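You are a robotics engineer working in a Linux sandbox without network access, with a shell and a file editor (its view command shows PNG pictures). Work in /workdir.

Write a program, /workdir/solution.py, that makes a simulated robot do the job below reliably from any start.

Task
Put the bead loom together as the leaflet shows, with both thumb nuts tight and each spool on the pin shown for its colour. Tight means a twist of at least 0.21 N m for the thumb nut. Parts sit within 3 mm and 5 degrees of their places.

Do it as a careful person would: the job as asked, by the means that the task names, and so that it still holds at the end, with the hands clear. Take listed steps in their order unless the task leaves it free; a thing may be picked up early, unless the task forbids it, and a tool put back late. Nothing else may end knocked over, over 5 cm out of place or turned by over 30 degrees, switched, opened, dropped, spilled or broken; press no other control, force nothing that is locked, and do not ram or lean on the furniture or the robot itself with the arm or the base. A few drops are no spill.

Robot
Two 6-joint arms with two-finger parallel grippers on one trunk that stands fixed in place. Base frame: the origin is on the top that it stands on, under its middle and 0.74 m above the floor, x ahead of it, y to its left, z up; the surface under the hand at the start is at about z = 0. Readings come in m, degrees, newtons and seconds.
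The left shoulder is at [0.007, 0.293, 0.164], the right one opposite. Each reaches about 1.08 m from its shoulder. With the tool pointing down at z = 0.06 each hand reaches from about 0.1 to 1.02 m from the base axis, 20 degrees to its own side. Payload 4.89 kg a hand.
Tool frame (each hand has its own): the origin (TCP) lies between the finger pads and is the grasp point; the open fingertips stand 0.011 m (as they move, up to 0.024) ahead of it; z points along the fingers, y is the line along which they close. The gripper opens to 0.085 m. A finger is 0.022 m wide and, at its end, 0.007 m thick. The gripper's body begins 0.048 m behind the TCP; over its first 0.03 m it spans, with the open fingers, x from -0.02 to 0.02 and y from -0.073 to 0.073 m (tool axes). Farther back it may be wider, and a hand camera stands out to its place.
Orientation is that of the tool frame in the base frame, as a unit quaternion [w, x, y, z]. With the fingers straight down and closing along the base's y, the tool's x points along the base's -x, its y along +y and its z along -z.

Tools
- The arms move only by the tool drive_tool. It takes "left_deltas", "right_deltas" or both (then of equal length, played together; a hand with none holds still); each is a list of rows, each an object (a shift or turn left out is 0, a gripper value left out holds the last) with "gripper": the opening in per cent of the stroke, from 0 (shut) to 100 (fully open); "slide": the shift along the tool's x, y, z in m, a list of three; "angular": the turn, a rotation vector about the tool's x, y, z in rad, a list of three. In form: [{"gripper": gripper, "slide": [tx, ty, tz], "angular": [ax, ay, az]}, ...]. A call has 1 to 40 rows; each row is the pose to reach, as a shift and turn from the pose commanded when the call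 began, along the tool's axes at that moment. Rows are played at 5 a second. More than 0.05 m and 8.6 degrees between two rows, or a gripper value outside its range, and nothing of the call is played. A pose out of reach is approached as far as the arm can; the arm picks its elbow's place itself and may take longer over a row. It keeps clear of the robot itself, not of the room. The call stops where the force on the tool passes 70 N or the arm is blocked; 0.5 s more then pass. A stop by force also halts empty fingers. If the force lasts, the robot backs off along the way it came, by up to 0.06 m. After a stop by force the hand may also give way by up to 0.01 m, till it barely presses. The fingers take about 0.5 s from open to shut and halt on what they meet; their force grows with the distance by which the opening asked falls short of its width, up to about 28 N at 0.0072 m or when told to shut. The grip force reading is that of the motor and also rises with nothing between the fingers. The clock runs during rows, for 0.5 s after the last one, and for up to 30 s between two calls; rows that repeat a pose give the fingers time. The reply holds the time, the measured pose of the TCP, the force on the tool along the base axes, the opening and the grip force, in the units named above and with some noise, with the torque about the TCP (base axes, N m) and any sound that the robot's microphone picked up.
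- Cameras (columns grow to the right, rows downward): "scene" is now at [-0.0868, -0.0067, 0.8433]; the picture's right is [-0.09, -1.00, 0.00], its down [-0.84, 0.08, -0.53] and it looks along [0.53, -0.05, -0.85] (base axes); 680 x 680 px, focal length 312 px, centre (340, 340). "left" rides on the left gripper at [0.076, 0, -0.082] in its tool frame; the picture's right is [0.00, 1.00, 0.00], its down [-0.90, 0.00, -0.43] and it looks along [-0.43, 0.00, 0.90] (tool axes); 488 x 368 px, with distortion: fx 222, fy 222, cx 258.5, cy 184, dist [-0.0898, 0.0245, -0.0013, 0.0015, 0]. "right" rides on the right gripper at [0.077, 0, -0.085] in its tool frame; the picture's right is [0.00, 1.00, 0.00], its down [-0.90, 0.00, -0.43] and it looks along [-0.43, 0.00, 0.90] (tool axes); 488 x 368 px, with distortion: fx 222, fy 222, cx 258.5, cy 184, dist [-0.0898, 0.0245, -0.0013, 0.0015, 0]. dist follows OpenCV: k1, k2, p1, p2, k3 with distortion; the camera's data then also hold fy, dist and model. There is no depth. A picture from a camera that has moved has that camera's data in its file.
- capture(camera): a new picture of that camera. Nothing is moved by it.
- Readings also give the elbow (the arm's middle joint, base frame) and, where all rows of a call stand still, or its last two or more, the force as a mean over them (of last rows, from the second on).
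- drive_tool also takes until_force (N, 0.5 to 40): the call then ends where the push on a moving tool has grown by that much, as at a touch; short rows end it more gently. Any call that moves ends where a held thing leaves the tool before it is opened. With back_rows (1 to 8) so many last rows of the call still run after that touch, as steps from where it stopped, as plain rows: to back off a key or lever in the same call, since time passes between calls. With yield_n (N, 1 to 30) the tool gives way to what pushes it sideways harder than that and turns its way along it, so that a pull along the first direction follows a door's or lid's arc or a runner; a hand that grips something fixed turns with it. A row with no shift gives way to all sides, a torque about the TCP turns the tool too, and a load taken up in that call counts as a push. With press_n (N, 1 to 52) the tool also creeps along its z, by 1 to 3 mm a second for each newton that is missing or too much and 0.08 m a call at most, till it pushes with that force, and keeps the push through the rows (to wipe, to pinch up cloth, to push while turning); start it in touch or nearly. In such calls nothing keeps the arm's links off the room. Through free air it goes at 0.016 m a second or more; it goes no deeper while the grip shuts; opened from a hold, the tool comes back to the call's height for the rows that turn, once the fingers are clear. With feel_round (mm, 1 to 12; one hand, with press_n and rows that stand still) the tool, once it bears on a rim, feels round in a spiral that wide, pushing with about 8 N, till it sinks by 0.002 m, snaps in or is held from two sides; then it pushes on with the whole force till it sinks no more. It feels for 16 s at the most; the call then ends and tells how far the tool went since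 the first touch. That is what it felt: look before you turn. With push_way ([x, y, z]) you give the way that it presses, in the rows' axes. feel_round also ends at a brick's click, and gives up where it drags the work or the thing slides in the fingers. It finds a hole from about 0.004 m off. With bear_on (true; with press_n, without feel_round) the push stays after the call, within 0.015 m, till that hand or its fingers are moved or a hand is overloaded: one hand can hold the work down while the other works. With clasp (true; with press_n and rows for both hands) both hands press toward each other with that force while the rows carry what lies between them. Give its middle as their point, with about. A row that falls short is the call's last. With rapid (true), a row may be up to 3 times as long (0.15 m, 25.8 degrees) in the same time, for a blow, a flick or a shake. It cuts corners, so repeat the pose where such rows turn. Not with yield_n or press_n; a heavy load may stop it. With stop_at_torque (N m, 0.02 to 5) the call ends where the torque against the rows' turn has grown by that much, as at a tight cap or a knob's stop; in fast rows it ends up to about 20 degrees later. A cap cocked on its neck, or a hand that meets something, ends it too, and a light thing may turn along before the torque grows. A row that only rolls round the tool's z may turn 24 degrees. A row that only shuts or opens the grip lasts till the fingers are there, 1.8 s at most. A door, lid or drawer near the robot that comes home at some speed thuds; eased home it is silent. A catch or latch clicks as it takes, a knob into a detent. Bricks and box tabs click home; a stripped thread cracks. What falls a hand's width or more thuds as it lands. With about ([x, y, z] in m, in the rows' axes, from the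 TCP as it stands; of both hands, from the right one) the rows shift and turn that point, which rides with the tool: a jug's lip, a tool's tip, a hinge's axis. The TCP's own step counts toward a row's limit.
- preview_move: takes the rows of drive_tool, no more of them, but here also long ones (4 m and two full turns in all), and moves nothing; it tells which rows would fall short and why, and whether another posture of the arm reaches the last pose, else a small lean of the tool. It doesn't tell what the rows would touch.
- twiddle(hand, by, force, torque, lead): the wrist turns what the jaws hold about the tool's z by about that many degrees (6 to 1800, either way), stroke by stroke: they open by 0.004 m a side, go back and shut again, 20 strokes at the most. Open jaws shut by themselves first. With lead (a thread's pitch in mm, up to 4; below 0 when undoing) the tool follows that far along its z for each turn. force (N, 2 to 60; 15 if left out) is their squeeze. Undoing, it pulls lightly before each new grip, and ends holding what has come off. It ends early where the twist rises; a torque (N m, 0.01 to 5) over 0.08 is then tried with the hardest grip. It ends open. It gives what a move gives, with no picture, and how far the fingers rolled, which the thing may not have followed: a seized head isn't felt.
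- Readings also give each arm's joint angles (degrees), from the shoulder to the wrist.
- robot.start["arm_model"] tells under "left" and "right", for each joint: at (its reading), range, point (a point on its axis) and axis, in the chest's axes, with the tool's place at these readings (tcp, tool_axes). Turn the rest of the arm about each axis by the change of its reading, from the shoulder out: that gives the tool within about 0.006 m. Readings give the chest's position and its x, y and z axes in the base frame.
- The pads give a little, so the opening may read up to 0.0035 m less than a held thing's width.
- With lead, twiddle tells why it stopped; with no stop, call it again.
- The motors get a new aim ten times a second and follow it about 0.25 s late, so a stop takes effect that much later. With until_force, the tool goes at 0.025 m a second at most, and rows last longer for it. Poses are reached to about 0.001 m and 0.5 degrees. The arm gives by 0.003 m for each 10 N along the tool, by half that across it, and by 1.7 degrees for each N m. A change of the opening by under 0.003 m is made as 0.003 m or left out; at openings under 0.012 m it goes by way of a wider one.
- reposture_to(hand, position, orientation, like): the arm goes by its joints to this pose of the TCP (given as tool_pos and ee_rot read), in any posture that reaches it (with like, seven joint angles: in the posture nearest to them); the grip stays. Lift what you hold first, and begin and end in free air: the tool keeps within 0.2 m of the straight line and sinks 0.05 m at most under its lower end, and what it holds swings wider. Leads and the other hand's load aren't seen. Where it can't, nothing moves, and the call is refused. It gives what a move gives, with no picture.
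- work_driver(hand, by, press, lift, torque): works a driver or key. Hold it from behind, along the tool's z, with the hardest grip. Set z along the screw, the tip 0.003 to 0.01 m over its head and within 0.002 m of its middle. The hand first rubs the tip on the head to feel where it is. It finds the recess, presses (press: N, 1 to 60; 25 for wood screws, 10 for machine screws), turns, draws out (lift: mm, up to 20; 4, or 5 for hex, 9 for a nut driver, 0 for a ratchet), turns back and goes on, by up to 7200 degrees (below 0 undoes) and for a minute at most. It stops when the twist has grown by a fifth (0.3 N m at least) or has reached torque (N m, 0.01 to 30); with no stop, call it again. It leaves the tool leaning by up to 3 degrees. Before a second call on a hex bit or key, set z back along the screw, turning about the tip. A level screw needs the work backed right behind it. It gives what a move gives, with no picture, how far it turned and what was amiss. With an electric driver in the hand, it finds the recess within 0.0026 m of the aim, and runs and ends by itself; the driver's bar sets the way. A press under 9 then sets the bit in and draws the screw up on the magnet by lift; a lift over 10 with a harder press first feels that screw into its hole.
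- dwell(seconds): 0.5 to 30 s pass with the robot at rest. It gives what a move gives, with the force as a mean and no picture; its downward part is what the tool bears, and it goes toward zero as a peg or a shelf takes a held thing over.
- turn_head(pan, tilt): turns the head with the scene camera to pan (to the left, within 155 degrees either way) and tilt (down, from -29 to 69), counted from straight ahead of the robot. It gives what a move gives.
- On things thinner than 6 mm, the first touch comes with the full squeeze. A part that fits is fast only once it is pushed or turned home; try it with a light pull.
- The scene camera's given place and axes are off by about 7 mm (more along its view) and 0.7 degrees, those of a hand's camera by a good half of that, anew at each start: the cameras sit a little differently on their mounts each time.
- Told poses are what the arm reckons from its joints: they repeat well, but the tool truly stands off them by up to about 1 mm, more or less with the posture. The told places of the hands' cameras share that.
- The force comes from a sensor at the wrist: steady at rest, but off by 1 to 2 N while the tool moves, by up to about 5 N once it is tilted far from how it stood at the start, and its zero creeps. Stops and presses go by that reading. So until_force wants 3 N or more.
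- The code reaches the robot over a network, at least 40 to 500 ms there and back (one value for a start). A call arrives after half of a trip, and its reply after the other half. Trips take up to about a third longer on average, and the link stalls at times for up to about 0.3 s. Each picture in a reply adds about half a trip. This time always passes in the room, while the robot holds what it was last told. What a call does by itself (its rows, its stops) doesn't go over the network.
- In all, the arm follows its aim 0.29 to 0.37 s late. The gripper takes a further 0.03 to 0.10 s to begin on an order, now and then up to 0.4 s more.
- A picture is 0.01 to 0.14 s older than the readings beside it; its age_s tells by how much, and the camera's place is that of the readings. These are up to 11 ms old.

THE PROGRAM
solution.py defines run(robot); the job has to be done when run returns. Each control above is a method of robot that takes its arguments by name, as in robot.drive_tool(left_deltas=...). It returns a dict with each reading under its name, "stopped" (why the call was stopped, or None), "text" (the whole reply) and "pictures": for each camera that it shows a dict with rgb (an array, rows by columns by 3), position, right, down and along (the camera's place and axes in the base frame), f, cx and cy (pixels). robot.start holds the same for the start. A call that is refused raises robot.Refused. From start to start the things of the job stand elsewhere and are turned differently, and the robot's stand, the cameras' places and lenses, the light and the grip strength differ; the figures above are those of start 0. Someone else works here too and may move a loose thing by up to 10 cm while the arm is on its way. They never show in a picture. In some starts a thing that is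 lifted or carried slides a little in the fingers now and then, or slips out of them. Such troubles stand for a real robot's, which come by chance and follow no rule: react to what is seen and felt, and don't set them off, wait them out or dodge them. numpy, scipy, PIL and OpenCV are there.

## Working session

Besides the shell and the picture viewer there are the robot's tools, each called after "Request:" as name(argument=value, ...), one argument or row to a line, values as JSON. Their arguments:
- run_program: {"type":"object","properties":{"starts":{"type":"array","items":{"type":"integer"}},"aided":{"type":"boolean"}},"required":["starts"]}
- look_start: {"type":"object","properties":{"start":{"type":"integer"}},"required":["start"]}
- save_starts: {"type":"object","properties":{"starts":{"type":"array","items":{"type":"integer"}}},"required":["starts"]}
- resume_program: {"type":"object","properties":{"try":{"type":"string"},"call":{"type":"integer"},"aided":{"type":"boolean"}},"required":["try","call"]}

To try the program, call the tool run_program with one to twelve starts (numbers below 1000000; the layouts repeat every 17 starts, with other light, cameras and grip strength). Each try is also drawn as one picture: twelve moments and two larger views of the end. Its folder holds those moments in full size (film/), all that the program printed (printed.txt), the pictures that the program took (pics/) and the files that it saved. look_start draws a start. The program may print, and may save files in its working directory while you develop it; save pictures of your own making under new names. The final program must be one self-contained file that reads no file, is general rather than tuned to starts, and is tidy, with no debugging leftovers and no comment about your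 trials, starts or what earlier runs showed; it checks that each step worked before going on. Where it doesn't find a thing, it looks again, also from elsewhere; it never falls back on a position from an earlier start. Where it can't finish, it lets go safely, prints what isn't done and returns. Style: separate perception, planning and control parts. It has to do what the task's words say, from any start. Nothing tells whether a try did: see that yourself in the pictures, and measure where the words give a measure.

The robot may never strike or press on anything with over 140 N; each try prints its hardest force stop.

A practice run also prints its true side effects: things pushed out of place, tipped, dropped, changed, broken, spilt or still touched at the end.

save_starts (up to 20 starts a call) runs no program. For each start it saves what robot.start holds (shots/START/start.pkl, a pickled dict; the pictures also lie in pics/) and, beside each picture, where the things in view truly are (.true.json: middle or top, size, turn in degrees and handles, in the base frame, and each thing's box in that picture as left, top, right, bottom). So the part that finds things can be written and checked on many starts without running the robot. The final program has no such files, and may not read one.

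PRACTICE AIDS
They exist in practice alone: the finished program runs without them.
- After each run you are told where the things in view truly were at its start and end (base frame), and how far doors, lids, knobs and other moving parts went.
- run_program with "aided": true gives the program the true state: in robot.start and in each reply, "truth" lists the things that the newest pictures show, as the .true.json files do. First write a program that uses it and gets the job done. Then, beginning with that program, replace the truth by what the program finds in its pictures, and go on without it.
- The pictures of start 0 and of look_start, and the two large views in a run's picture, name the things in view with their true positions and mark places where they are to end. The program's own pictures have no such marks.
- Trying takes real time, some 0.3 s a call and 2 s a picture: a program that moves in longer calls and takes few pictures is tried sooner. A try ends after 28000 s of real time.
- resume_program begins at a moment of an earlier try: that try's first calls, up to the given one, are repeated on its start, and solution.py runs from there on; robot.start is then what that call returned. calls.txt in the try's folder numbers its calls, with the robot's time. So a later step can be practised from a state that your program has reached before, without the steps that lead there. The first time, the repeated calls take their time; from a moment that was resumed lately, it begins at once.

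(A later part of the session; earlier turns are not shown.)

```bash
cd /workdir; cat src/d_search.py
```

```text
# ======================================================================================================
# Perception: searching the pictures for things
# ======================================================================================================

CELL = 4 * MM
CHART = np.stack(np.meshgrid(np.arange(0.0, 0.68, CELL), np.arange(-0.64, 0.64, CELL), indexing="ij"), -1)
KIT = ("frame", "frame", "red", "blue", "dish", "roller", "roller", "comb", "comb", "nut", "nut")
# The telltale material of each kind of part, the size of its patch, and how many such patches are worth a closer look.
MARKS = {"frame": ("walnut", 0.085, 3), "nut": ("black", 0.028, 4), "roller": ("black", 0.022, 8), "comb": ("brass", 0.05, 4),
         "red": ("red", 0.03, 3), "blue": ("blue", 0.03, 4), "dish": ("china", 0.045, 4)}
SPOOL_DRAWINGS = ((-0.05, 0.134), (-0.095, 0.052))
LYING = spread((8, 8, 0.1), (0.05, 0.05, 4))
SETTLING = spread((5, 5, 3), (12, 12, 10))


def in_work_area(points):
    x, y = points[..., 0], np.abs(points[..., 1])
    return (x > 0.05) & (x < 0.6) & (y < 0.58) & (np.hypot(x - 0.06, y - 0.42) > 0.09) & (np.hypot(x, y) > 0.11)


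def relief(bodies):
    """The height of what lies uppermost in each cell of the chart, with rims and thin things left out."""
    sky = np.array([0.3, 0.0, 30.0])
    rays = unit(np.dstack([CHART, np.zeros(CHART.shape[:2])]).reshape(-1, 3) - sky)
    heights = sky[2] + cast(sky, rays, [body for body in bodies if body.kind != "leaflet"])[0] * rays[:, 2]
    return cv2.erode(np.maximum(heights, 0).reshape(CHART.shape[:2]), np.ones((3, 3)))


def cell_of(points):
    index = np.clip(np.round((points[..., :2] - CHART[0, 0]) / CELL), 0, np.subtract(CHART.shape[:2], 1)).astype(int)
    return index[..., 0], index[..., 1]


class Survey:
    """A view at half size, beside what it should show if only the known bodies were there."""

    def __init__(self, view, known):
        height, width = view.image.shape[:2]
        self.view, self.size = view, (height // 2, width // 2)
        self.rays = view.rays(np.stack(np.meshgrid(np.arange(0.5, width, 2), np.arange(0.5, height, 2)), -1))
        self.tints = tint(cv2.resize(view.image, self.size[::-1], interpolation=cv2.INTER_AREA))
        self.range, self.material = np.full(self.size, 99.0, np.float32), np.zeros(self.size, np.uint8)
        self.add(list(known) + view.blockers)
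        self.inside = in_work_area(view.pose[:3, 3] + self.range[..., None] * self.rays.reshape(*self.size, 3))

    def add(self, bodies):
        reach, material, _ = (a.reshape(self.size) for a in cast(self.view.pose[:3, 3], self.rays, bodies))
        self.material, self.range = np.where(reach < self.range, material, self.material), np.minimum(reach, self.range)

    def shows(self, *names):
        """Where one of these materials is expected, give or take a pixel."""
        return cv2.dilate(np.isin(self.material, [MATERIALS.index(n) for n in names]).astype(np.uint8), np.ones((3, 3))) > 0

    def likelihoods(self):
        """The log-likelihood of each material, with the colour cast and the shadows taken out."""
        off = self.tints - TINTS[self.material]
        ground = self.inside & (self.material <= MATERIALS.index("pine"))
        colour_cast = np.median(off[ground], 0) if ground.any() else np.zeros(3, np.float32)
        off -= colour_cast
        plain = (ground & (np.linalg.norm(off[..., 1:], axis=2) < 0.25)).astype(np.float32)
        around = cv2.GaussianBlur(off[..., 0] * plain, (0, 0), 12) / (cv2.GaussianBlur(plain, (0, 0), 12) + 1e-4)
        light = np.clip(128 + 100 * np.where(plain > 0, off[..., 0], around), 0, 255).astype(np.uint8)
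        even = self.tints - colour_cast
        even[..., 0] -= (cv2.medianBlur(light, 35) - 128.0) / 100
        squares = np.sum(((even[:, :, None] - TINTS) / SCATTERS) ** 2, -1)
        return -5.5 * np.log1p(squares / 8) - np.log(SCATTERS).sum(1)

    def evidence(self):
        """For each pixel and material, from -1 to 1, whether that material explains it better than the known bodies do."""
        expected = np.stack([self.shows(name) for name in MATERIALS], -1)
        gain = np.tanh((self.likelihoods - np.where(expected, self.likelihoods, -99).max(-1, keepdims=True)) / 4)
        return gain * ~self.shows("robot", "paper")[..., None]

    def cells(self, points):
        """The pixels that show the points, as an index, and whether each point is in plain sight."""
        pixels = self.view.project(points)
        column, row = np.moveaxis(np.clip((pixels + 0.5) / 2, 0, np.array(self.size[::-1]) - 1).astype(int), -1, 0)
        unhidden = np.linalg.norm(points - self.view.pose[:3, 3], axis=-1) < self.range[row, column] + 8 * MM
        return (row, column), self.view.contains(pixels, 1) & unhidden


def chart(surveys, images, height):
    """The mean of the images as seen from above, on a level at that height; not-a-number pixels are left out."""
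    total, count = np.zeros(CHART.shape[:2], np.float32), np.full(CHART.shape[:2], 0.5, np.float32)
    for survey, image in zip(surveys, images):
        index, seen = survey.cells(np.dstack([CHART, np.full(CHART.shape[:2], height)]))
        seen &= np.isfinite(image[index])
        total, count = total + np.where(seen, image[index], 0), count + seen
    return (total / count).astype(np.float32)


def best_rectangle(values, size, yaws, allowed):
    """The flat pose at which a rectangle's rim best parts high values inside it from low ones outside."""
    half = int(np.hypot(*size) / 2 / CELL) + 6
    offsets = np.stack(np.meshgrid(*[np.arange(-half, half + 1) * CELL] * 2, indexing="ij"), -1)
    best = -np.inf, None
    for yaw in yaws:
        beyond = np.max(np.abs(offsets @ turn(Z, yaw)[:2, :2]) - np.divide(size, 2), -1)
        inner, outer = (beyond < 0) & (beyond > -0.02), (beyond > 0) & (beyond < 0.012)
        scores = cv2.filter2D(values, -1, inner / inner.sum() - outer / outer.sum(), borderType=cv2.BORDER_CONSTANT)
        index = np.unravel_index(np.argmax(np.where(allowed, scores, -np.inf)), scores.shape)
        best = max(best, (scores[index], flat_pose(*CHART[index], 0, yaw)), key=lambda entry: entry[0])
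    return best[1]


def colourfulness(survey):
    """From -1 for the grey table to 1 for wood."""
    warmth = survey.tints[..., 1] + survey.tints[..., 2]
    grey = np.percentile(warmth[survey.inside & (survey.material == 0)], 20)
    return np.clip((warmth - grey - 0.2) / 0.12, -1, 1)


def find_boards(surveys):
    wood = chart(surveys, map(colourfulness, surveys), BOARD_TOP * MM)
    return [Body("board", best_rectangle(wood, (0.24, 0.22), range(45, 135, 3), side * CHART[..., 1] > 0.15))
            for side in (1, -1)]


def find_bed(surveys, boards):
    """The bed's outline; which way round it lies is still open."""
    wood = chart(surveys, map(colourfulness, surveys), BED_TOP * MM)
    wood[relief(boards) > MM] = -0.5
    return Body("bed", best_rectangle(wood, (0.344, 0.12), range(0, 180, 3), in_work_area(CHART)))


def on_leaflet(across, up):
    """Points of the leaflet's printed face: across from its middle towards the viewer's right, and up from its foot."""
    across, up = np.broadcast_arrays(across, up)
    return np.stack([0.5 * up, -across, 6.5 * MM + 0.865 * up], -1)


def find_leaflet(surveys):
    """The leaflet, by its white margin along the foot and up both sides."""
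    along, up = np.linspace(-0.2, 0.2, 16), np.linspace(0.01, 0.12, 16)
    inside = np.array([on_leaflet(along, 0.004), on_leaflet(-0.205, up), on_leaflet(0.205, up)])
    outside = np.array([on_leaflet(along, -0.007), on_leaflet(-0.217, up), on_leaflet(0.217, up)])
    shifts = np.stack(np.meshgrid(np.arange(0.3, 0.62, CELL), np.arange(-0.2, 0.2, 1.5 * CELL), [0.0]), -1).reshape(-1, 1, 1, 3)
    best = -np.inf, None
    for yaw in range(-6, 7, 2):
        total, count = 0.0, 4.0
        for survey in surveys:
            if survey.view.contains(survey.view.project(np.array([0.45, 0.0, 0.0]))):
                (inner, inner_seen), (outer, outer_seen) = (survey.cells(carry(turn(Z, yaw), p) + shifts) for p in (inside, outside))
                step = np.tanh((survey.tints[..., 0][inner] - survey.tints[..., 0][outer]) / 0.06)
                step = np.where(colourfulness(survey)[inner] < 0.9, step, np.minimum(step, 0))
                total, count = total + np.sum(step * inner_seen * outer_seen, 2), count + np.sum(inner_seen & outer_seen, 2)
        scores = (total / count) @ (2, 1, 1)
        best = max(best, (scores.max(), flat_pose(*shifts[scores.argmax(), 0, 0], yaw)), key=lambda entry: entry[0])
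    return Body("leaflet", best[1])


def read_spool_order(views, leaflet):
    """The spools' colours from left to right, with the dish in front, as the leaflet draws them; None if unclear."""
    vote = 0.0
    for view, (across, up) in itertools.product(views, SPOOL_DRAWINGS):
        grid = np.meshgrid(across + np.arange(-0.03, 0.03, MM), up + np.arange(-0.012, 0.012, MM))
        points = carry(leaflet.pose, on_leaflet(*grid))
        eye, pixels = view.pose[:3, 3], view.project(points)
        if view.contains(pixels).all() and np.all(cast(eye, unit(points[::4, ::4].reshape(-1, 3) - eye), view.blockers)[2] < 0):
            redness = cv2.blur(tint(sample(view.image, pixels))[..., 2], (5, 5))
            if np.ptp(redness) > 0.6:
                vote += np.sign(grid[0].flat[redness.argmin()] - grid[0].flat[redness.argmax()])
    return None if abs(vote) < 2 else ("red", "blue") if vote > 0 else ("blue", "red")


def turn_bed_right(views, bed, others):
    """Of the two ways round, keeps the one whose ring and pins the pictures show."""
    def shown(pose):
        outlines = [Outline(view, bed.moved(pose), others) for view in views]
        for outline in outlines:
            outline.search(2.5)
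        return support(outlines)[0]
    bed.pose = max((bed.pose, bed.pose @ turn(Z, 180)), key=shown)


def facing_points(body, eye):
    """Points spread evenly over the side of a body that faces the eye, their materials, and the area each stands for."""
    size = body.shape.bounds[1] - body.shape.bounds[0]
    spacing = np.sqrt(size @ np.roll(size, 1) / 200)
    ahead = unit(body.middle - eye)
    across = unit(np.cross(ahead, (0.6, 0.8, 0.0)))
    steps = np.arange(-body.radius, body.radius, spacing)
    targets = body.middle + steps[:, None, None] * across + steps[:, None] * np.cross(ahead, across)
    rays = unit(targets.reshape(-1, 3) - eye)
    reach, material, owner = cast(eye, rays, [body])
    return (eye + reach[:, None] * rays)[owner == 0], material[owner == 0], spacing ** 2


def weigh(body, shifts, surveys, evidence):
    """For each shift of a body, the evidence summed over its visible area in all views; and the sum of its magnitude."""
    total, area = np.zeros(len(shifts)), np.zeros(len(shifts))
    for survey, gains in zip(surveys, evidence):
        if survey.view.contains(survey.view.project(body.middle), -25):
            points, material, share = facing_points(body, survey.view.pose[:3, 3])
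            index, seen = survey.cells(points + shifts[:, None])
            votes = share * gains[(*index, material)] * seen
            total, area = total + votes.sum(1), area + np.abs(votes).sum(1)
    return total, area


def likely_places(kind, surveys, evidence, ground):
    """Places at which a blob of the kind's telltale material stands out, the clearest first."""
    name, size, count = MARKS[kind]
    material = MATERIALS.index(name)
    marks = [np.maximum(gains[..., material], 0) * np.exp((survey.likelihoods[..., material] - survey.likelihoods.max(-1)) / 3)
             for survey, gains in zip(surveys, evidence)]
    values = np.maximum(*(chart(surveys, marks, ground + height) for height in (0.006, 0.022)))
    values = cv2.GaussianBlur(values, (0, 0), size / 4 / CELL) - cv2.GaussianBlur(values, (0, 0), size / 1.5 / CELL)
    values *= in_work_area(CHART)
    places, least = [], max(0.01, 0.2 * values.max())
    while len(places) < count and values.max() > least:
        places.append(CHART[np.unravel_index(np.argmax(values), values.shape)])
        values[np.linalg.norm(CHART - places[-1], axis=2) < size] = 0
    return places


def resting(kind, orientation, place, ground):
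    """A body that lies turned like this on a level, with its middle over the place."""
    body = Body(kind, orientation)
    return body.moved(shift(*(place[:2] - body.middle[:2]), ground - body.bottom) @ orientation)


def guess_near(kind, place, way, surveys, evidence, ground):
    """The body near the place that lies this way and best explains the evidence, with its score."""
    steps = np.arange(-6, 7) * (Body(kind, np.eye(4)).radius / 9 if kind != "roller" else 2 * MM)
    grid = np.stack(np.meshgrid(steps, steps), -1).reshape(-1, 2)
    options = []
    for yaw in np.arange(0, way.yaw_span or 1, 8 if kind in ("roller", "comb") else 20):
        orientation = turn(Z, yaw) @ way.turn
        centre = place + (0.052 * orientation[:2, 1] if kind == "roller" else 0)
        body = resting(kind, orientation, centre, 0.0)
        skin = carry(body.pose, body.shape.skin[::5])
        shifts = np.c_[grid, np.max(ground[cell_of(skin[:, :2] + grid[:, None])] - skin[:, 2], 1).clip(0)]
        totals, _ = weigh(body, shifts, surveys, evidence)
        options.append((totals.max() * (1 - way.doubt), body.moved(shift(*shifts[totals.argmax()]) @ body.pose), way))
    return max(options, key=lambda option: option[0])


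def settle(body, views, known, reaches=(6, 4, 2.5, 1.5)):
    """Fits a loose body as lying level, or freely if that is clearly better. Returns the support."""
    fit(views, [loosened(body, LYING)], known, reaches=reaches)
    level = support(fit(views, [loosened(body, LYING)], known, reaches=reaches[-3:]))
    tilted = body.moved(body.pose)
    free = support(fit(views, [loosened(tilted, SETTLING)], [b for b in known if b is not body], reaches=reaches))
    if free[0] > level[0] + 0.08 and tilted.bottom > -3 * MM:
        body.pose = tilted.pose
        return free
    return level


def find_part(kind, surveys, known):
    """The part of that kind which best explains what the known bodies leave unexplained; None if there is none."""
    evidence, views = [survey.evidence() for survey in surveys], [survey.view for survey in surveys]
    ground = relief(known)
    places = likely_places(kind, surveys, evidence, ground)
    best_merit, best = 0.0, None
    for ways in (RESTS[kind][:1], RESTS[kind][1:]):
        guesses = [guess_near(kind, place, way, surveys, evidence, ground) for place in places for way in ways]
        tried = []
        for score, body, way in sorted(guesses, key=lambda guess: -guess[0]):
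            if score <= 0 or len(tried) == 5 or any(way is w and np.linalg.norm(body.middle - m) < 0.01 for m, w in tried):
                continue
            tried.append((body.middle, way))
            share, count = settle(body, views, known)
            (total,), (weight,) = weigh(body, np.zeros((1, 3)), surveys, evidence)
            body.info = (round(total * 1e6), round(float(total / max(weight, 1e-9)), 2), round(share, 2), count)
            merit = (share - way.doubt) * count / (count + 20)
            if total > 0.2 * weight and merit > max(best_merit, 0.42):
                best_merit, best = merit, body
            if best_merit > 0.78:
                break
        if best_merit > 0.66:
            break
    return best


def locate_held(body, view, tool, known):
    """Fits a part that the pads hold flat: it may have slid along them or turned between them. Returns whether it fits."""
    pads, slid = tool @ shift(0, 0, 0.012), body.moved(body.pose)
    snug, count = support(fit([view], [loosened(body, spread((1.5, 0.4, 1.5), (0.4, 1.5, 0.4)), pads)], known))
    fit([view], [loosened(slid, spread((6, 0.4, 6), (0.4, 12, 0.4)), pads)], known, reaches=(20, 14, 9, 6))
    loose, _ = support(fit([view], [loosened(slid, spread((3, 0.4, 3), (0.4, 5, 0.4)), pads)], known))
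    if loose > snug + 0.06:
        body.pose = slid.pose
    return max(snug, loose) > 0.35 or count < 30


def glance(body, views, known, reach=3):
    """The support for a body where it is believed to be, give or take a little."""
    trial = body.moved(body.pose)
    others = [b for b in known if b is not body]
    return support(fit(views, [loosened(trial, spread((2, 2, 1), 1))], others, reaches=(2 * reach, reach, 1.5)))


class Scene:
    """What is known to be where."""

    def __init__(self, views, mounts):
        surveys = [Survey(view, []) for view in views]
        self.boards, self.leaflet, self.parts, self.rails = find_boards(surveys), find_leaflet(surveys), [], []
        self.bed = find_bed(surveys, self.boards)
        fit(views, [loosened(b, LYING) for b in (*self.boards, self.bed)], self.visible, mounts, reaches=(12, 10, 6, 4))
        turn_bed_right(views, self.bed, self.boards)
        fit(views, [loosened(self.leaflet, spread((10, 20, 0.1), (0.05, 0.05, 3)))], self.visible, reaches=(10, 6, 4))
        outlines = fit(views, [loosened(b, LYING) for b in self.visible], (), mounts, reaches=(4, 2.5, 1.5, 1.5))
        self.sure = support([o for o in outlines if o.body is self.bed])[0] > 0.5
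        self.spool_order = read_spool_order(views, self.leaflet)

    @property
    def visible(self):
        return [self.bed, *self.boards, self.leaflet, *self.parts]

    @property
    def missing(self):
        kinds = list(KIT)
        for part in self.parts:
            kinds.remove(part.kind)
        return kinds

    def search(self, views):
        """Looks for all parts whose place is unknown."""
        surveys = [Survey(view, self.visible) for view in views] if self.missing else []
        for kind in self.missing:
            part = find_part(kind, surveys, self.visible)
            if part:
                self.parts.append(part)
                for survey in surveys:
                    survey.add([part])

    def note_rails(self):
        """A comb that stands on a board stands between two low rails, which stay when it is gone."""
        self.rails = [Body("rails", part.pose) for part in self.parts
                      if part.kind == "comb" and part.pose[2, 2] > 0.95 and part.bottom > 5 * MM]

    def revise(self, views, fixed):
        """Forgets the parts that the views show to be gone, refits the others and searches anew. Fixed parts go with the bed."""
        before = self.bed.pose
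        share, count = glance(self.bed, views, self.visible)
        if count > 150 and share < 0.45:
            self.bed.pose = find_bed([Survey(view, [self.leaflet]) for view in views], self.boards).pose
            fit(views, [loosened(self.bed, LYING)], self.boards, reaches=(12, 10, 6, 4))
            turn_bed_right(views, self.bed, self.boards)
        fit(views, [loosened(self.bed, LYING)], self.visible, reaches=(4, 2.5, 1.5))
        for part in list(self.parts):
            if part in fixed:
                part.pose = self.bed.pose @ inverse(before) @ part.pose
            share, count = glance(part, views, self.visible)
            if count > 60 and share < 0.45:
                self.parts.remove(part)
            elif count > 60:
                settle(part, views, self.visible, reaches=(5, 3, 2, 1.5))
        self.search(views)
```

```bash
cd /workdir; cat src/e_plan.py src/f_control.py
```

```text
# ======================================================================================================
# Planning: kinematics, clearance, routes and grasps
# ======================================================================================================

UPPER_ARM, FOREARM, WRIST_OFFSET, WRIST_BACK = 0.425, 0.392, 0.134, 0.242
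ELBOW_LIMIT, SPIN_LIMIT = 159.0, 170.0
STROKE = 0.085
CAMERA_IN_TOOL = shift(0.0766, 0, -0.085) @ turn(Y, -25.5) @ turn(Z, 90)
STANDOFF, LIFT, HOVER = 0.045, 0.025, 0.014
TIGHT, AMPLE, SELF_GAP = 0.0012, 0.005, 0.018

Grasp = namedtuple("Grasp", "tool width cost")
Hold = namedtuple("Hold", "cost body tool opening")
Transfer = namedtuple("Transfer", "cost grasp take put")


def balls(start, end, radius):
    """A link as a row of balls (x, y, z, radius)."""
    count = 2 + int(np.linalg.norm(np.subtract(end, start)) / 0.025)
    return np.linspace([*start, radius], [*end, radius], count)


def ball_gap(first, second):
    return float(np.min(np.linalg.norm(first[:, None, :3] - second[:, :3], axis=2) - first[:, 3:] - second[:, 3]))


MAST = np.r_[balls((0, 0, 0), (0, 0, 0.12), 0.05), balls((-0.04, 0, 0.15), (-0.07, 0, 0.7), 0.03)]


class Chain:
    """The kinematics of one arm. A posture is the swing, reach and height of the wrist, and its three bends."""

    def __init__(self, shoulder):
        self.shoulder, self.inward = shoulder, -np.sign(shoulder[1])

    def posture(self, pose):
        wrist = carry(pose, (0, 0, -WRIST_BACK)) - self.shoulder
        reach = np.sqrt(max(wrist[0] ** 2 + wrist[1] ** 2 - WRIST_OFFSET ** 2, 0))
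        swing = heading(wrist) - heading((reach, self.inward * WRIST_OFFSET))
        bends = Rotation.from_matrix((turn(Z, -swing) @ pose @ turn(Y, 180))[:3, :3]).as_euler("YXZ", degrees=True)
        return np.r_[swing, reach, wrist[2], bends]

    def pose(self, posture):
        swing, reach, height, pitch, roll, spin = posture
        wrist = shift(*self.shoulder) @ turn(Z, swing) @ shift(reach, self.inward * WRIST_OFFSET, height)
        return wrist @ turn(Y, pitch) @ turn(X, roll) @ turn(Z, spin) @ turn(Y, 180) @ shift(0, 0, WRIST_BACK)

    def links(self, pose):
        """The balls of the base with the upper arm, and of the forearm with the wrist; None if out of reach."""
        swing, reach, height, pitch, _, spin = self.posture(pose)
        across = self.inward * Y
        wrist = np.array([reach, self.inward * WRIST_OFFSET, height])
        corner = wrist - 0.1 * turn(Y, pitch)[:3, 0]
        span = np.hypot(corner[0], corner[2])
        cosine = (span ** 2 - UPPER_ARM ** 2 - FOREARM ** 2) / (2 * UPPER_ARM * FOREARM)
        if not np.cos(np.radians(ELBOW_LIMIT)) < cosine < 0.95 or abs(spin) > SPIN_LIMIT or reach < 0.06:
            return None
        lean = np.arctan2(corner[0], corner[2]) - np.arctan2(FOREARM * np.sqrt(1 - cosine ** 2), UPPER_ARM + FOREARM * cosine)
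        elbow = UPPER_ARM * np.array([np.sin(lean), 0, np.cos(lean)])
        plane = shift(*self.shoulder) @ turn(Z, swing)
        flange = carry(inverse(plane) @ pose, (0, 0, -0.16))
        inner = np.r_[balls(-0.16 * Z, 0.02 * Z, 0.062), balls(0.04 * across, 0.158 * across, 0.06),
                      balls(0.138 * across, elbow + 0.138 * across, 0.052)]
        outer = np.r_[balls((elbow + corner - 0.12 * across) / 2, corner - 0.127 * across, 0.04),
                      balls(corner - 0.14 * across, corner, 0.04), balls(corner, wrist, 0.04), balls(wrist, flange, 0.04)]
        return [np.c_[carry(plane, part[:, :3]), part[:, 3]] for part in (inner, outer)]


def line_of_poses(start, end, step=0.035, swing=7.5):
    """Evenly spaced poses on the straight way from start (left out) to end."""
    change = difference(start, end)
    count = int(np.ceil(max(np.linalg.norm(change[:3]) / step, np.degrees(np.linalg.norm(change[3:])) / swing, 1e-6)))
    return [nudged(start, change * k / count) for k in range(1, count + 1)]


class Space:
    """What one arm has to keep clear of: things, the robot itself, and the limits of the work area."""

    def __init__(self, chain, things, other_arm, limits):
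        self.chain, self.things, self.limits = chain, things, limits
        self.fixed = np.concatenate([MAST, *other_arm])

    def without(self, *bodies):
        return Space(self.chain, [t for t in self.things if t not in bodies], [self.fixed[len(MAST):]], self.limits)

    def room(self, body, limit):
        """The gap between a body and the things or the table."""
        limit = min(limit, body.bottom)
        for thing in self.things:
            limit = body.gap(thing, limit)
        return limit

    def elbow_room(self, pose, carried, limit=0.05):
        """The least gap round the arm's links, and between the robot and the bodies that the arm carries."""
        links = self.chain.links(pose)
        if links is None:
            return -1.0
        inner, outer = links
        robot = np.r_[inner, self.fixed]
        ends = np.r_[outer, np.c_[carry(pose, [(0, 0, 0), (0.09, 0, -0.11)]), (0.03, 0.02)]]
        limit = min(limit, ball_gap(outer, robot), ball_gap(inner, self.fixed),
                    np.min(self.limits[1] - ends[:, :3] - ends[:, 3:]), np.min(ends[:, :3] - ends[:, 3:] - self.limits[0]))
        for body in carried:
            limit = body.shape.gap(carry(inverse(body.pose), robot[:, :3]), limit, robot[:, 3])
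        for thing in self.things:
            limit = thing.shape.gap(carry(inverse(thing.pose), outer[:, :3]), limit, outer[:, 3])
        return limit

    def route(self, start, goal, opening, load=None):
        """Three legs of poses, up, across and down, that lead from start to goal as low as is safe; None if there are none.

        The load is a held body, with its pose in the tool frame.
        """
        headroom = 0.014 if load else 0.028

        def gaps(pose):
            carried = [hand_at(pose, opening)] + ([load.moved(pose @ load.pose)] if load else [])
            return np.array([min(self.room(body, headroom) for body in carried), self.elbow_room(pose, carried, 0.03)])

        def clear(poses, needed):
            return all(np.all(gaps(pose) >= needed - MM) for pose in poses[1::3] + poses[::3] + poses[2::3])

        at_start, at_goal = gaps(start), gaps(goal)
        bend_room = np.clip(min(at_start[1], at_goal[1]), 0.008, SELF_GAP + 0.003)
        first, last = self.chain.posture(start), self.chain.posture(goal)
        shares = np.linspace(0, 1, int(max(np.abs(last - first)[[0, 3, 4, 5]].max() / 10, distance(start, goal) / 0.02)) + 2)
        cramped = [np.linalg.norm((pose[:3, 3] - self.chain.shoulder)[:2]) < 0.25 for pose in (start, goal)]
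        choices = itertools.product(np.arange(0, 0.25, 0.015), (0, -0.04, 0.04, -0.08, 0.08, 0.14), (0, 0.03, 0.06)[:1 + 2 * any(cramped)])
        for lift, bend, outward in sorted(choices, key=lambda choice: np.abs(choice) @ (1, 1.5, 0.5)):
            floor = min(start[2, 3], goal[2, 3]) + lift
            if floor > 0.31:
                continue
            postures = first + shares[:, None] * (last - first)
            postures[:, 1] += bend * np.sin(np.pi * shares) + outward * np.interp(shares, (0, 1), cramped)
            across = [self.chain.pose(posture) for posture in postures]
            for pose, share in zip(across, shares):
                pose[2, 3] = max(floor, start[2, 3] + share * (goal[2, 3] - start[2, 3]))
            up, down = line_of_poses(start, across[0], 0.015), line_of_poses(across[-1], goal, 0.015)
            if (clear(across, np.array([headroom, bend_room])) and clear(up, np.minimum(at_start, (1, bend_room)))
                    and clear(down, np.minimum(at_goal, (1, bend_room)))):
                return up, across, down
        return None

    def viewpoint(self, target, span, yaw):
        """A free pose from which the camera looks at the target, from about that side; None if there is none."""
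        for change, pitch in itertools.product((0, 25, -25, 50, -50), (-8, 8)):
            pose = looking_at(target, span, yaw + change, pitch)
            hand = hand_at(pose, STROKE)
            if self.room(hand, 0.03) >= 0.03 and self.elbow_room(pose, [hand], 0.03) >= 0.03:
                return pose
        return None

    def hold(self, body, grasp, rise):
        """The hand at a grasp of the body, with room to come, to go, and to rise with it; None if it has no such room."""
        tool = body.pose @ grasp.tool
        stops = tool, withdrawn(tool, STANDOFF), raised(tool, rise)
        if any(self.chain.links(pose) is None for pose in stops):
            return None
        shut = min(self.room(hand_at(pose, grasp.width), AMPLE) for pose in (tool, raised(tool, rise / 2)))
        if shut < TIGHT:
            return None
        options = []
        for margin in (0.008, 0.005, 0.003):
            opening = min(grasp.width + 2 * margin, STROKE)
            gap = min(self.room(hand_at(withdrawn(tool, back), opening), shut) for back in (0, 0.02, STANDOFF))
            options.append((min(gap, 0.7 * margin), gap, opening))
            if gap >= shut:
                break
        _, gap, opening = max(options)
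        if gap < TIGHT:
            return None
        bend_room = min(self.elbow_room(pose, [hand_at(pose, opening)], 0.034) for pose in stops)
        if bend_room < SELF_GAP:
            return None
        cost = 5 * (1 - gap / AMPLE) ** 2 + 12 * (1 - bend_room / 0.034) ** 2 + 0.4 * (self.chain.posture(tool)[5] / SPIN_LIMIT) ** 2
        return Hold(cost + lean_cost(tool), body, tool, opening)

    def best_hold(self, body, grasp, rise, budget, shunned=()):
        """The cheapest hold, if one is within the budget, among the turns under which the body looks the same."""
        poses = body.pose @ np.array(SYMMETRIES[body.kind])
        costs, best = lean_cost(poses @ grasp.tool), None
        for index in np.argsort(costs):
            if costs[index] + 0.3 > budget:
                break
            hold = self.hold(body.moved(poses[index]), grasp, rise)
            if hold:
                cost = hold.cost + 3 * sum(np.linalg.norm(difference(pose, hold.tool) / spread(12, 25)) < 1 for pose in shunned)
                if cost < budget:
                    budget, best = cost, hold._replace(cost=cost)
        return best


def looking_at(target, span, yaw, pitch):
    pose = hand_pose((0, 0, 0), yaw, pitch)
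    return shift(*(target - carry(pose @ CAMERA_IN_TOOL, span * Z))) @ pose


def lean_cost(tools):
    lean = np.degrees(np.arccos(np.clip(-tools[..., 2, 2], -1, 1)))
    return np.where(lean < 62, (lean / 25) ** 2, np.inf)


def pinches(centre, axis, width, bites, cost=0.0):
    """The grasps that close along an axis of a part, from all round; a bite is how far the tips pass the centre."""
    across = shift(*np.multiply(centre, MM)) @ inverse(rest(axis, 0, 0).turn) @ turn(X, 90)
    return [Grasp(across @ spin @ flip @ shift(0, 0, bite * MM - tip_reach(width * MM)), width * MM, cost + 0.35 * rank)
            for spin in spins(Y, 15) for flip in spins(Z, 180) for rank, bite in enumerate(bites)]


SPOOL_GRASPS = pinches((0, 0, 0), Y, 27, (12, 5, -2))
GRASPS = {
    "frame": [grasp for side in (-1, 1) for grasp in (pinches((7, 38 * side, 54), Y, 12, (11, 4))
                                                      + pinches((30, 37 * side, 50), Y, 10, (9,), 0.9)
                                                      + pinches((24, 37 * side, 35), X, 52, (10,), 5))],
    "nut": pinches((0, 0, 11), Y, 27.6, (5, 2, -1)),
    "roller": pinches((0, 0, 0), X, 22, (6, 3)) + [grasp for end in (-1, 1) for grasp in (
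        pinches((0, 14 * end, 0), X, 22, (6, 3), 0.6) + pinches((0, 57 * end, 0), X, 23, (6, 3), 3))],
    "comb": (pinches((0, 0, 18), X, 5.6, (5, 1)) + pinches((0, -12, 18), X, 5.6, (5,), 0.6)
             + pinches((0, 12, 18), X, 5.6, (5,), 0.6) + pinches((0, 0, 15), Y, 83, (4, 0.5, -3, -6), 4)),
    "red": SPOOL_GRASPS, "blue": SPOOL_GRASPS, "dish": pinches((0, 0, 10), Y, 47.7, (0, -3, -6))}


@functools.lru_cache(maxsize=None)
def fits_hand(kind, number):
    """Whether nothing but the pads meets the part in one of its grasps."""
    grasp = GRASPS[kind][number]
    return hand_at(grasp.tool, min(grasp.width + 0.008, STROKE)).gap(Body(kind, np.eye(4)), 0.002) > 0.0008


def plan_transfer(space, part, pose, rise, shunned):
    """The best way to take the part and to set it down at the pose from that far above; None if there is none."""
    space, goal, symmetries = space.without(part), part.moved(pose), np.array(SYMMETRIES[part.kind])
    least = [[lean_cost(body.pose @ symmetries @ grasp.tool).min() for body in (part, goal)] for grasp in GRASPS[part.kind]]
    bounds = np.sum(least, 1) + [grasp.cost for grasp in GRASPS[part.kind]]
    budget, best = 25.0, None
    for number in np.argsort(bounds):
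        grasp = GRASPS[part.kind][number]
        if bounds[number] + 0.3 > budget:
            break
        if fits_hand(part.kind, number):
            take = space.best_hold(part, grasp, LIFT, budget - grasp.cost - least[number][1], shunned)
            put = take and space.best_hold(goal, grasp, rise, budget - grasp.cost - take.cost)
            if put:
                budget = grasp.cost + take.cost + put.cost
                best = Transfer(budget, grasp, take, put)
    return best


def free_spots(things, near):
    """Roomy places on the bare table, the best first."""
    taken = (relief(things) > MM) | ~in_work_area(CHART) | (np.abs(CHART[..., 1]) > 0.3)
    taken |= CHART[..., 0] > min(thing.pose[0, 3] for thing in things if thing.kind == "leaflet")
    merit = np.minimum(CELL * cv2.distanceTransform((~taken).astype(np.uint8), cv2.DIST_L2, 5), 0.065)
    merit = np.where(merit > 0.03, merit - 0.08 * np.linalg.norm(CHART - near[:2], axis=2), -np.inf)
    spots = []
    while len(spots) < 4 and np.isfinite(merit.max()):
        spots.append(CHART[np.unravel_index(np.argmax(merit), merit.shape)])
        merit[np.linalg.norm(CHART - spots[-1], axis=2) < 0.08] = -np.inf
    return spots


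def stopovers(body, things):
    """Poses in which to lay a part on the table so as to take it afresh: upright if may be, else on its side."""
    ways = RESTS[body.kind][:1] + ([rest(X, 360, 0)] if body.pose[2, 2] < -0.3 else [])
    return [resting(body.kind, turn(Z, yaw) @ way.turn, spot, 0.0)
            for way in ways for spot in free_spots(things, body.middle) for yaw in range(0, way.yaw_span or 1, 90)]


# ======================================================================================================
# Control: the robot and its arms
# ======================================================================================================

class Mishap(Exception):
    """Something did not go as planned; the step can be tried afresh after a look at the given place."""

    def __init__(self, what, place=None):
        super().__init__(what)
        self.place = place


class Link:
    """The robot and its latest readings."""

    def __init__(self, robot):
        self.robot, self.readings = robot, dict(robot.start)

    def call(self, name, **arguments):
        try:
            reply = getattr(self.robot, name)(**arguments)
        except self.robot.Refused as refusal:
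            raise Mishap(f"the robot refused a call: {refusal}") from refusal
        if name not in ("capture", "preview_move"):
            self.readings.update(reply)
        return reply


def thinned(start, poses, step, swing):
    """As few of the poses as keep the steps between them within a length and an angle."""
    kept, last = [], start
    for pose, following in zip(poses, poses[1:] + [None]):
        if following is None or len(line_of_poses(last, following, step, swing)) > 1:
            kept, last = kept + line_of_poses(last, pose, step, swing), pose
    return kept


def mismatch(a, b):
    """The distance between two poses, with a radian counted as 0.1 m."""
    return float(np.linalg.norm(difference(a, b) * (1, 1, 1, 0.1, 0.1, 0.1)))


class Arm:
    """One arm with its gripper and camera. Its load is the part that it holds, with its pose in the tool frame."""

    def __init__(self, link, side):
        self.link, self.side, self.mount = link, side, Mount()
        shoulder = np.add(link.readings["chest position"], link.readings["arm_model"][side]["point"][0])
        self.chain, self.aim, self.load, self.grip_width = Chain(shoulder), self.pose, None, 0.0
        self.outward = -self.chain.inward
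        self.park = hand_pose((0.36, 0.38 * self.outward, 0.28))

    def reading(self, name):
        return self.link.readings[f"{self.side}_{name}"]

    @property
    def pose(self):
        pose = shift(*self.reading("tool_pos"))
        pose[:3, :3] = Rotation.from_quat(np.roll(self.reading("ee_rot"), -1)).as_matrix()
        return pose

    @property
    def opening(self):
        return self.reading("opening")

    @property
    def hand(self):
        return hand_at(self.pose, self.opening)

    @property
    def shoulder(self):
        swing = self.chain.posture(self.pose)[0]
        return Body("shoulder", flat_pose(*self.chain.shoulder[:2], 0, swing + 90 + 90 * self.outward))

    @property
    def held(self):
        return self.load.moved(self.pose @ self.load.pose)

    @property
    def holding(self):
        return self.load is not None and abs(self.opening - self.grip_width) < min(0.005, 0.7 * self.grip_width)

    def rows(self, poses, opening=None):
        gripper = {} if opening is None else {"gripper": float(np.clip(100 * opening / STROKE, 0, 100))}
        steps = [difference(self.aim, pose) for pose in poses]
        return {f"{self.side}_deltas": [{"slide": step[:3].tolist(), "angular": step[3:].tolist(), **gripper} for step in steps]}

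    def play(self, poses, opening=None, **options):
        """Drives through the poses and keeps track of the commanded one. Returns why it was stopped, if it was."""
        for first in range(0, len(poses), 40):
            way = poses[first:first + 40]
            stopped = self.link.call("drive_tool", **self.rows(way, opening), **options)["stopped"]
            aim, reached = way[-1], self.pose
            if stopped:
                fine = [p for a, b in zip([self.aim] + way, way) for p in [a] + line_of_poses(a, b, 0.2 * MM, 0.2)]
                aim = min(fine, key=lambda pose: mismatch(pose, reached))
            if "press_n" in options:
                aim = aim @ shift(0, 0, difference(aim, reached)[2])
            astray = mismatch(aim, reached) > 5 * MM
            self.aim = reached if astray else aim
            if stopped or astray:
                return stopped or "fell short"
        return None

    def move(self, poses, opening=None, **options):
        """Drives through poses in free air."""
        stopped = self.play(poses, opening, **options)
        if stopped:
            raise Mishap(f"the {self.side} arm was stopped: {stopped}", self.pose[:3, 3])

    def slide(self, pose, opening=None, step=0.03):
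        self.move(line_of_poses(self.aim, pose, step) + [pose], opening)

    def follow(self, legs, opening=None):
        """Drives along a route, halting at its corners; briskly where the hand is empty."""
        pace = (0.035, 7.5) if self.load else (0.06, 18)
        poses = [self.aim]
        for leg in legs:
            if mismatch(poses[-1], leg[-1]) > 0.1 * MM:
                poses += thinned(poses[-1], leg, *pace) + [leg[-1]]
        self.move(poses[1:] + [poses[-1]], opening, rapid=not self.load)

    def allowing_for_sag(self, pose):
        """What to command so as to reach the pose, if the arm goes on missing its aim as it does now."""
        return pose @ inverse(self.pose) @ self.aim

    def home_in(self, pose, opening=None):
        """Reaches a nearby pose as exactly as the readings tell."""
        for _ in range(3):
            self.slide(self.allowing_for_sag(pose), opening, 0.01)
            if mismatch(self.pose, pose) < 0.35 * MM:
                break

    def feel_to(self, pose, force, step):
        """Goes straight to a pose, unless it meets that force on the way. Returns by how much it fell short."""
        self.play(line_of_poses(self.aim, self.allowing_for_sag(pose), step), until_force=force)
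        return distance(self.pose, pose)

    def grip(self, opening):
        self.link.call("drive_tool", **{f"{self.side}_deltas": [{"gripper": float(np.clip(100 * opening / STROKE, 0, 100))}]})

    def reaches(self, poses):
        """Whether the robot itself finds the way through the poses open."""
        reply = self.link.call("preview_move", **self.rows(thinned(self.aim, poses, 0.08, 30)[:40]))
        return not any("fall short" in key for key in reply)

    def look(self, blockers):
        picture = self.link.call("capture", camera=self.side)["pictures"][self.side]
        return View(picture, self.mount, [self.hand, *blockers])
```

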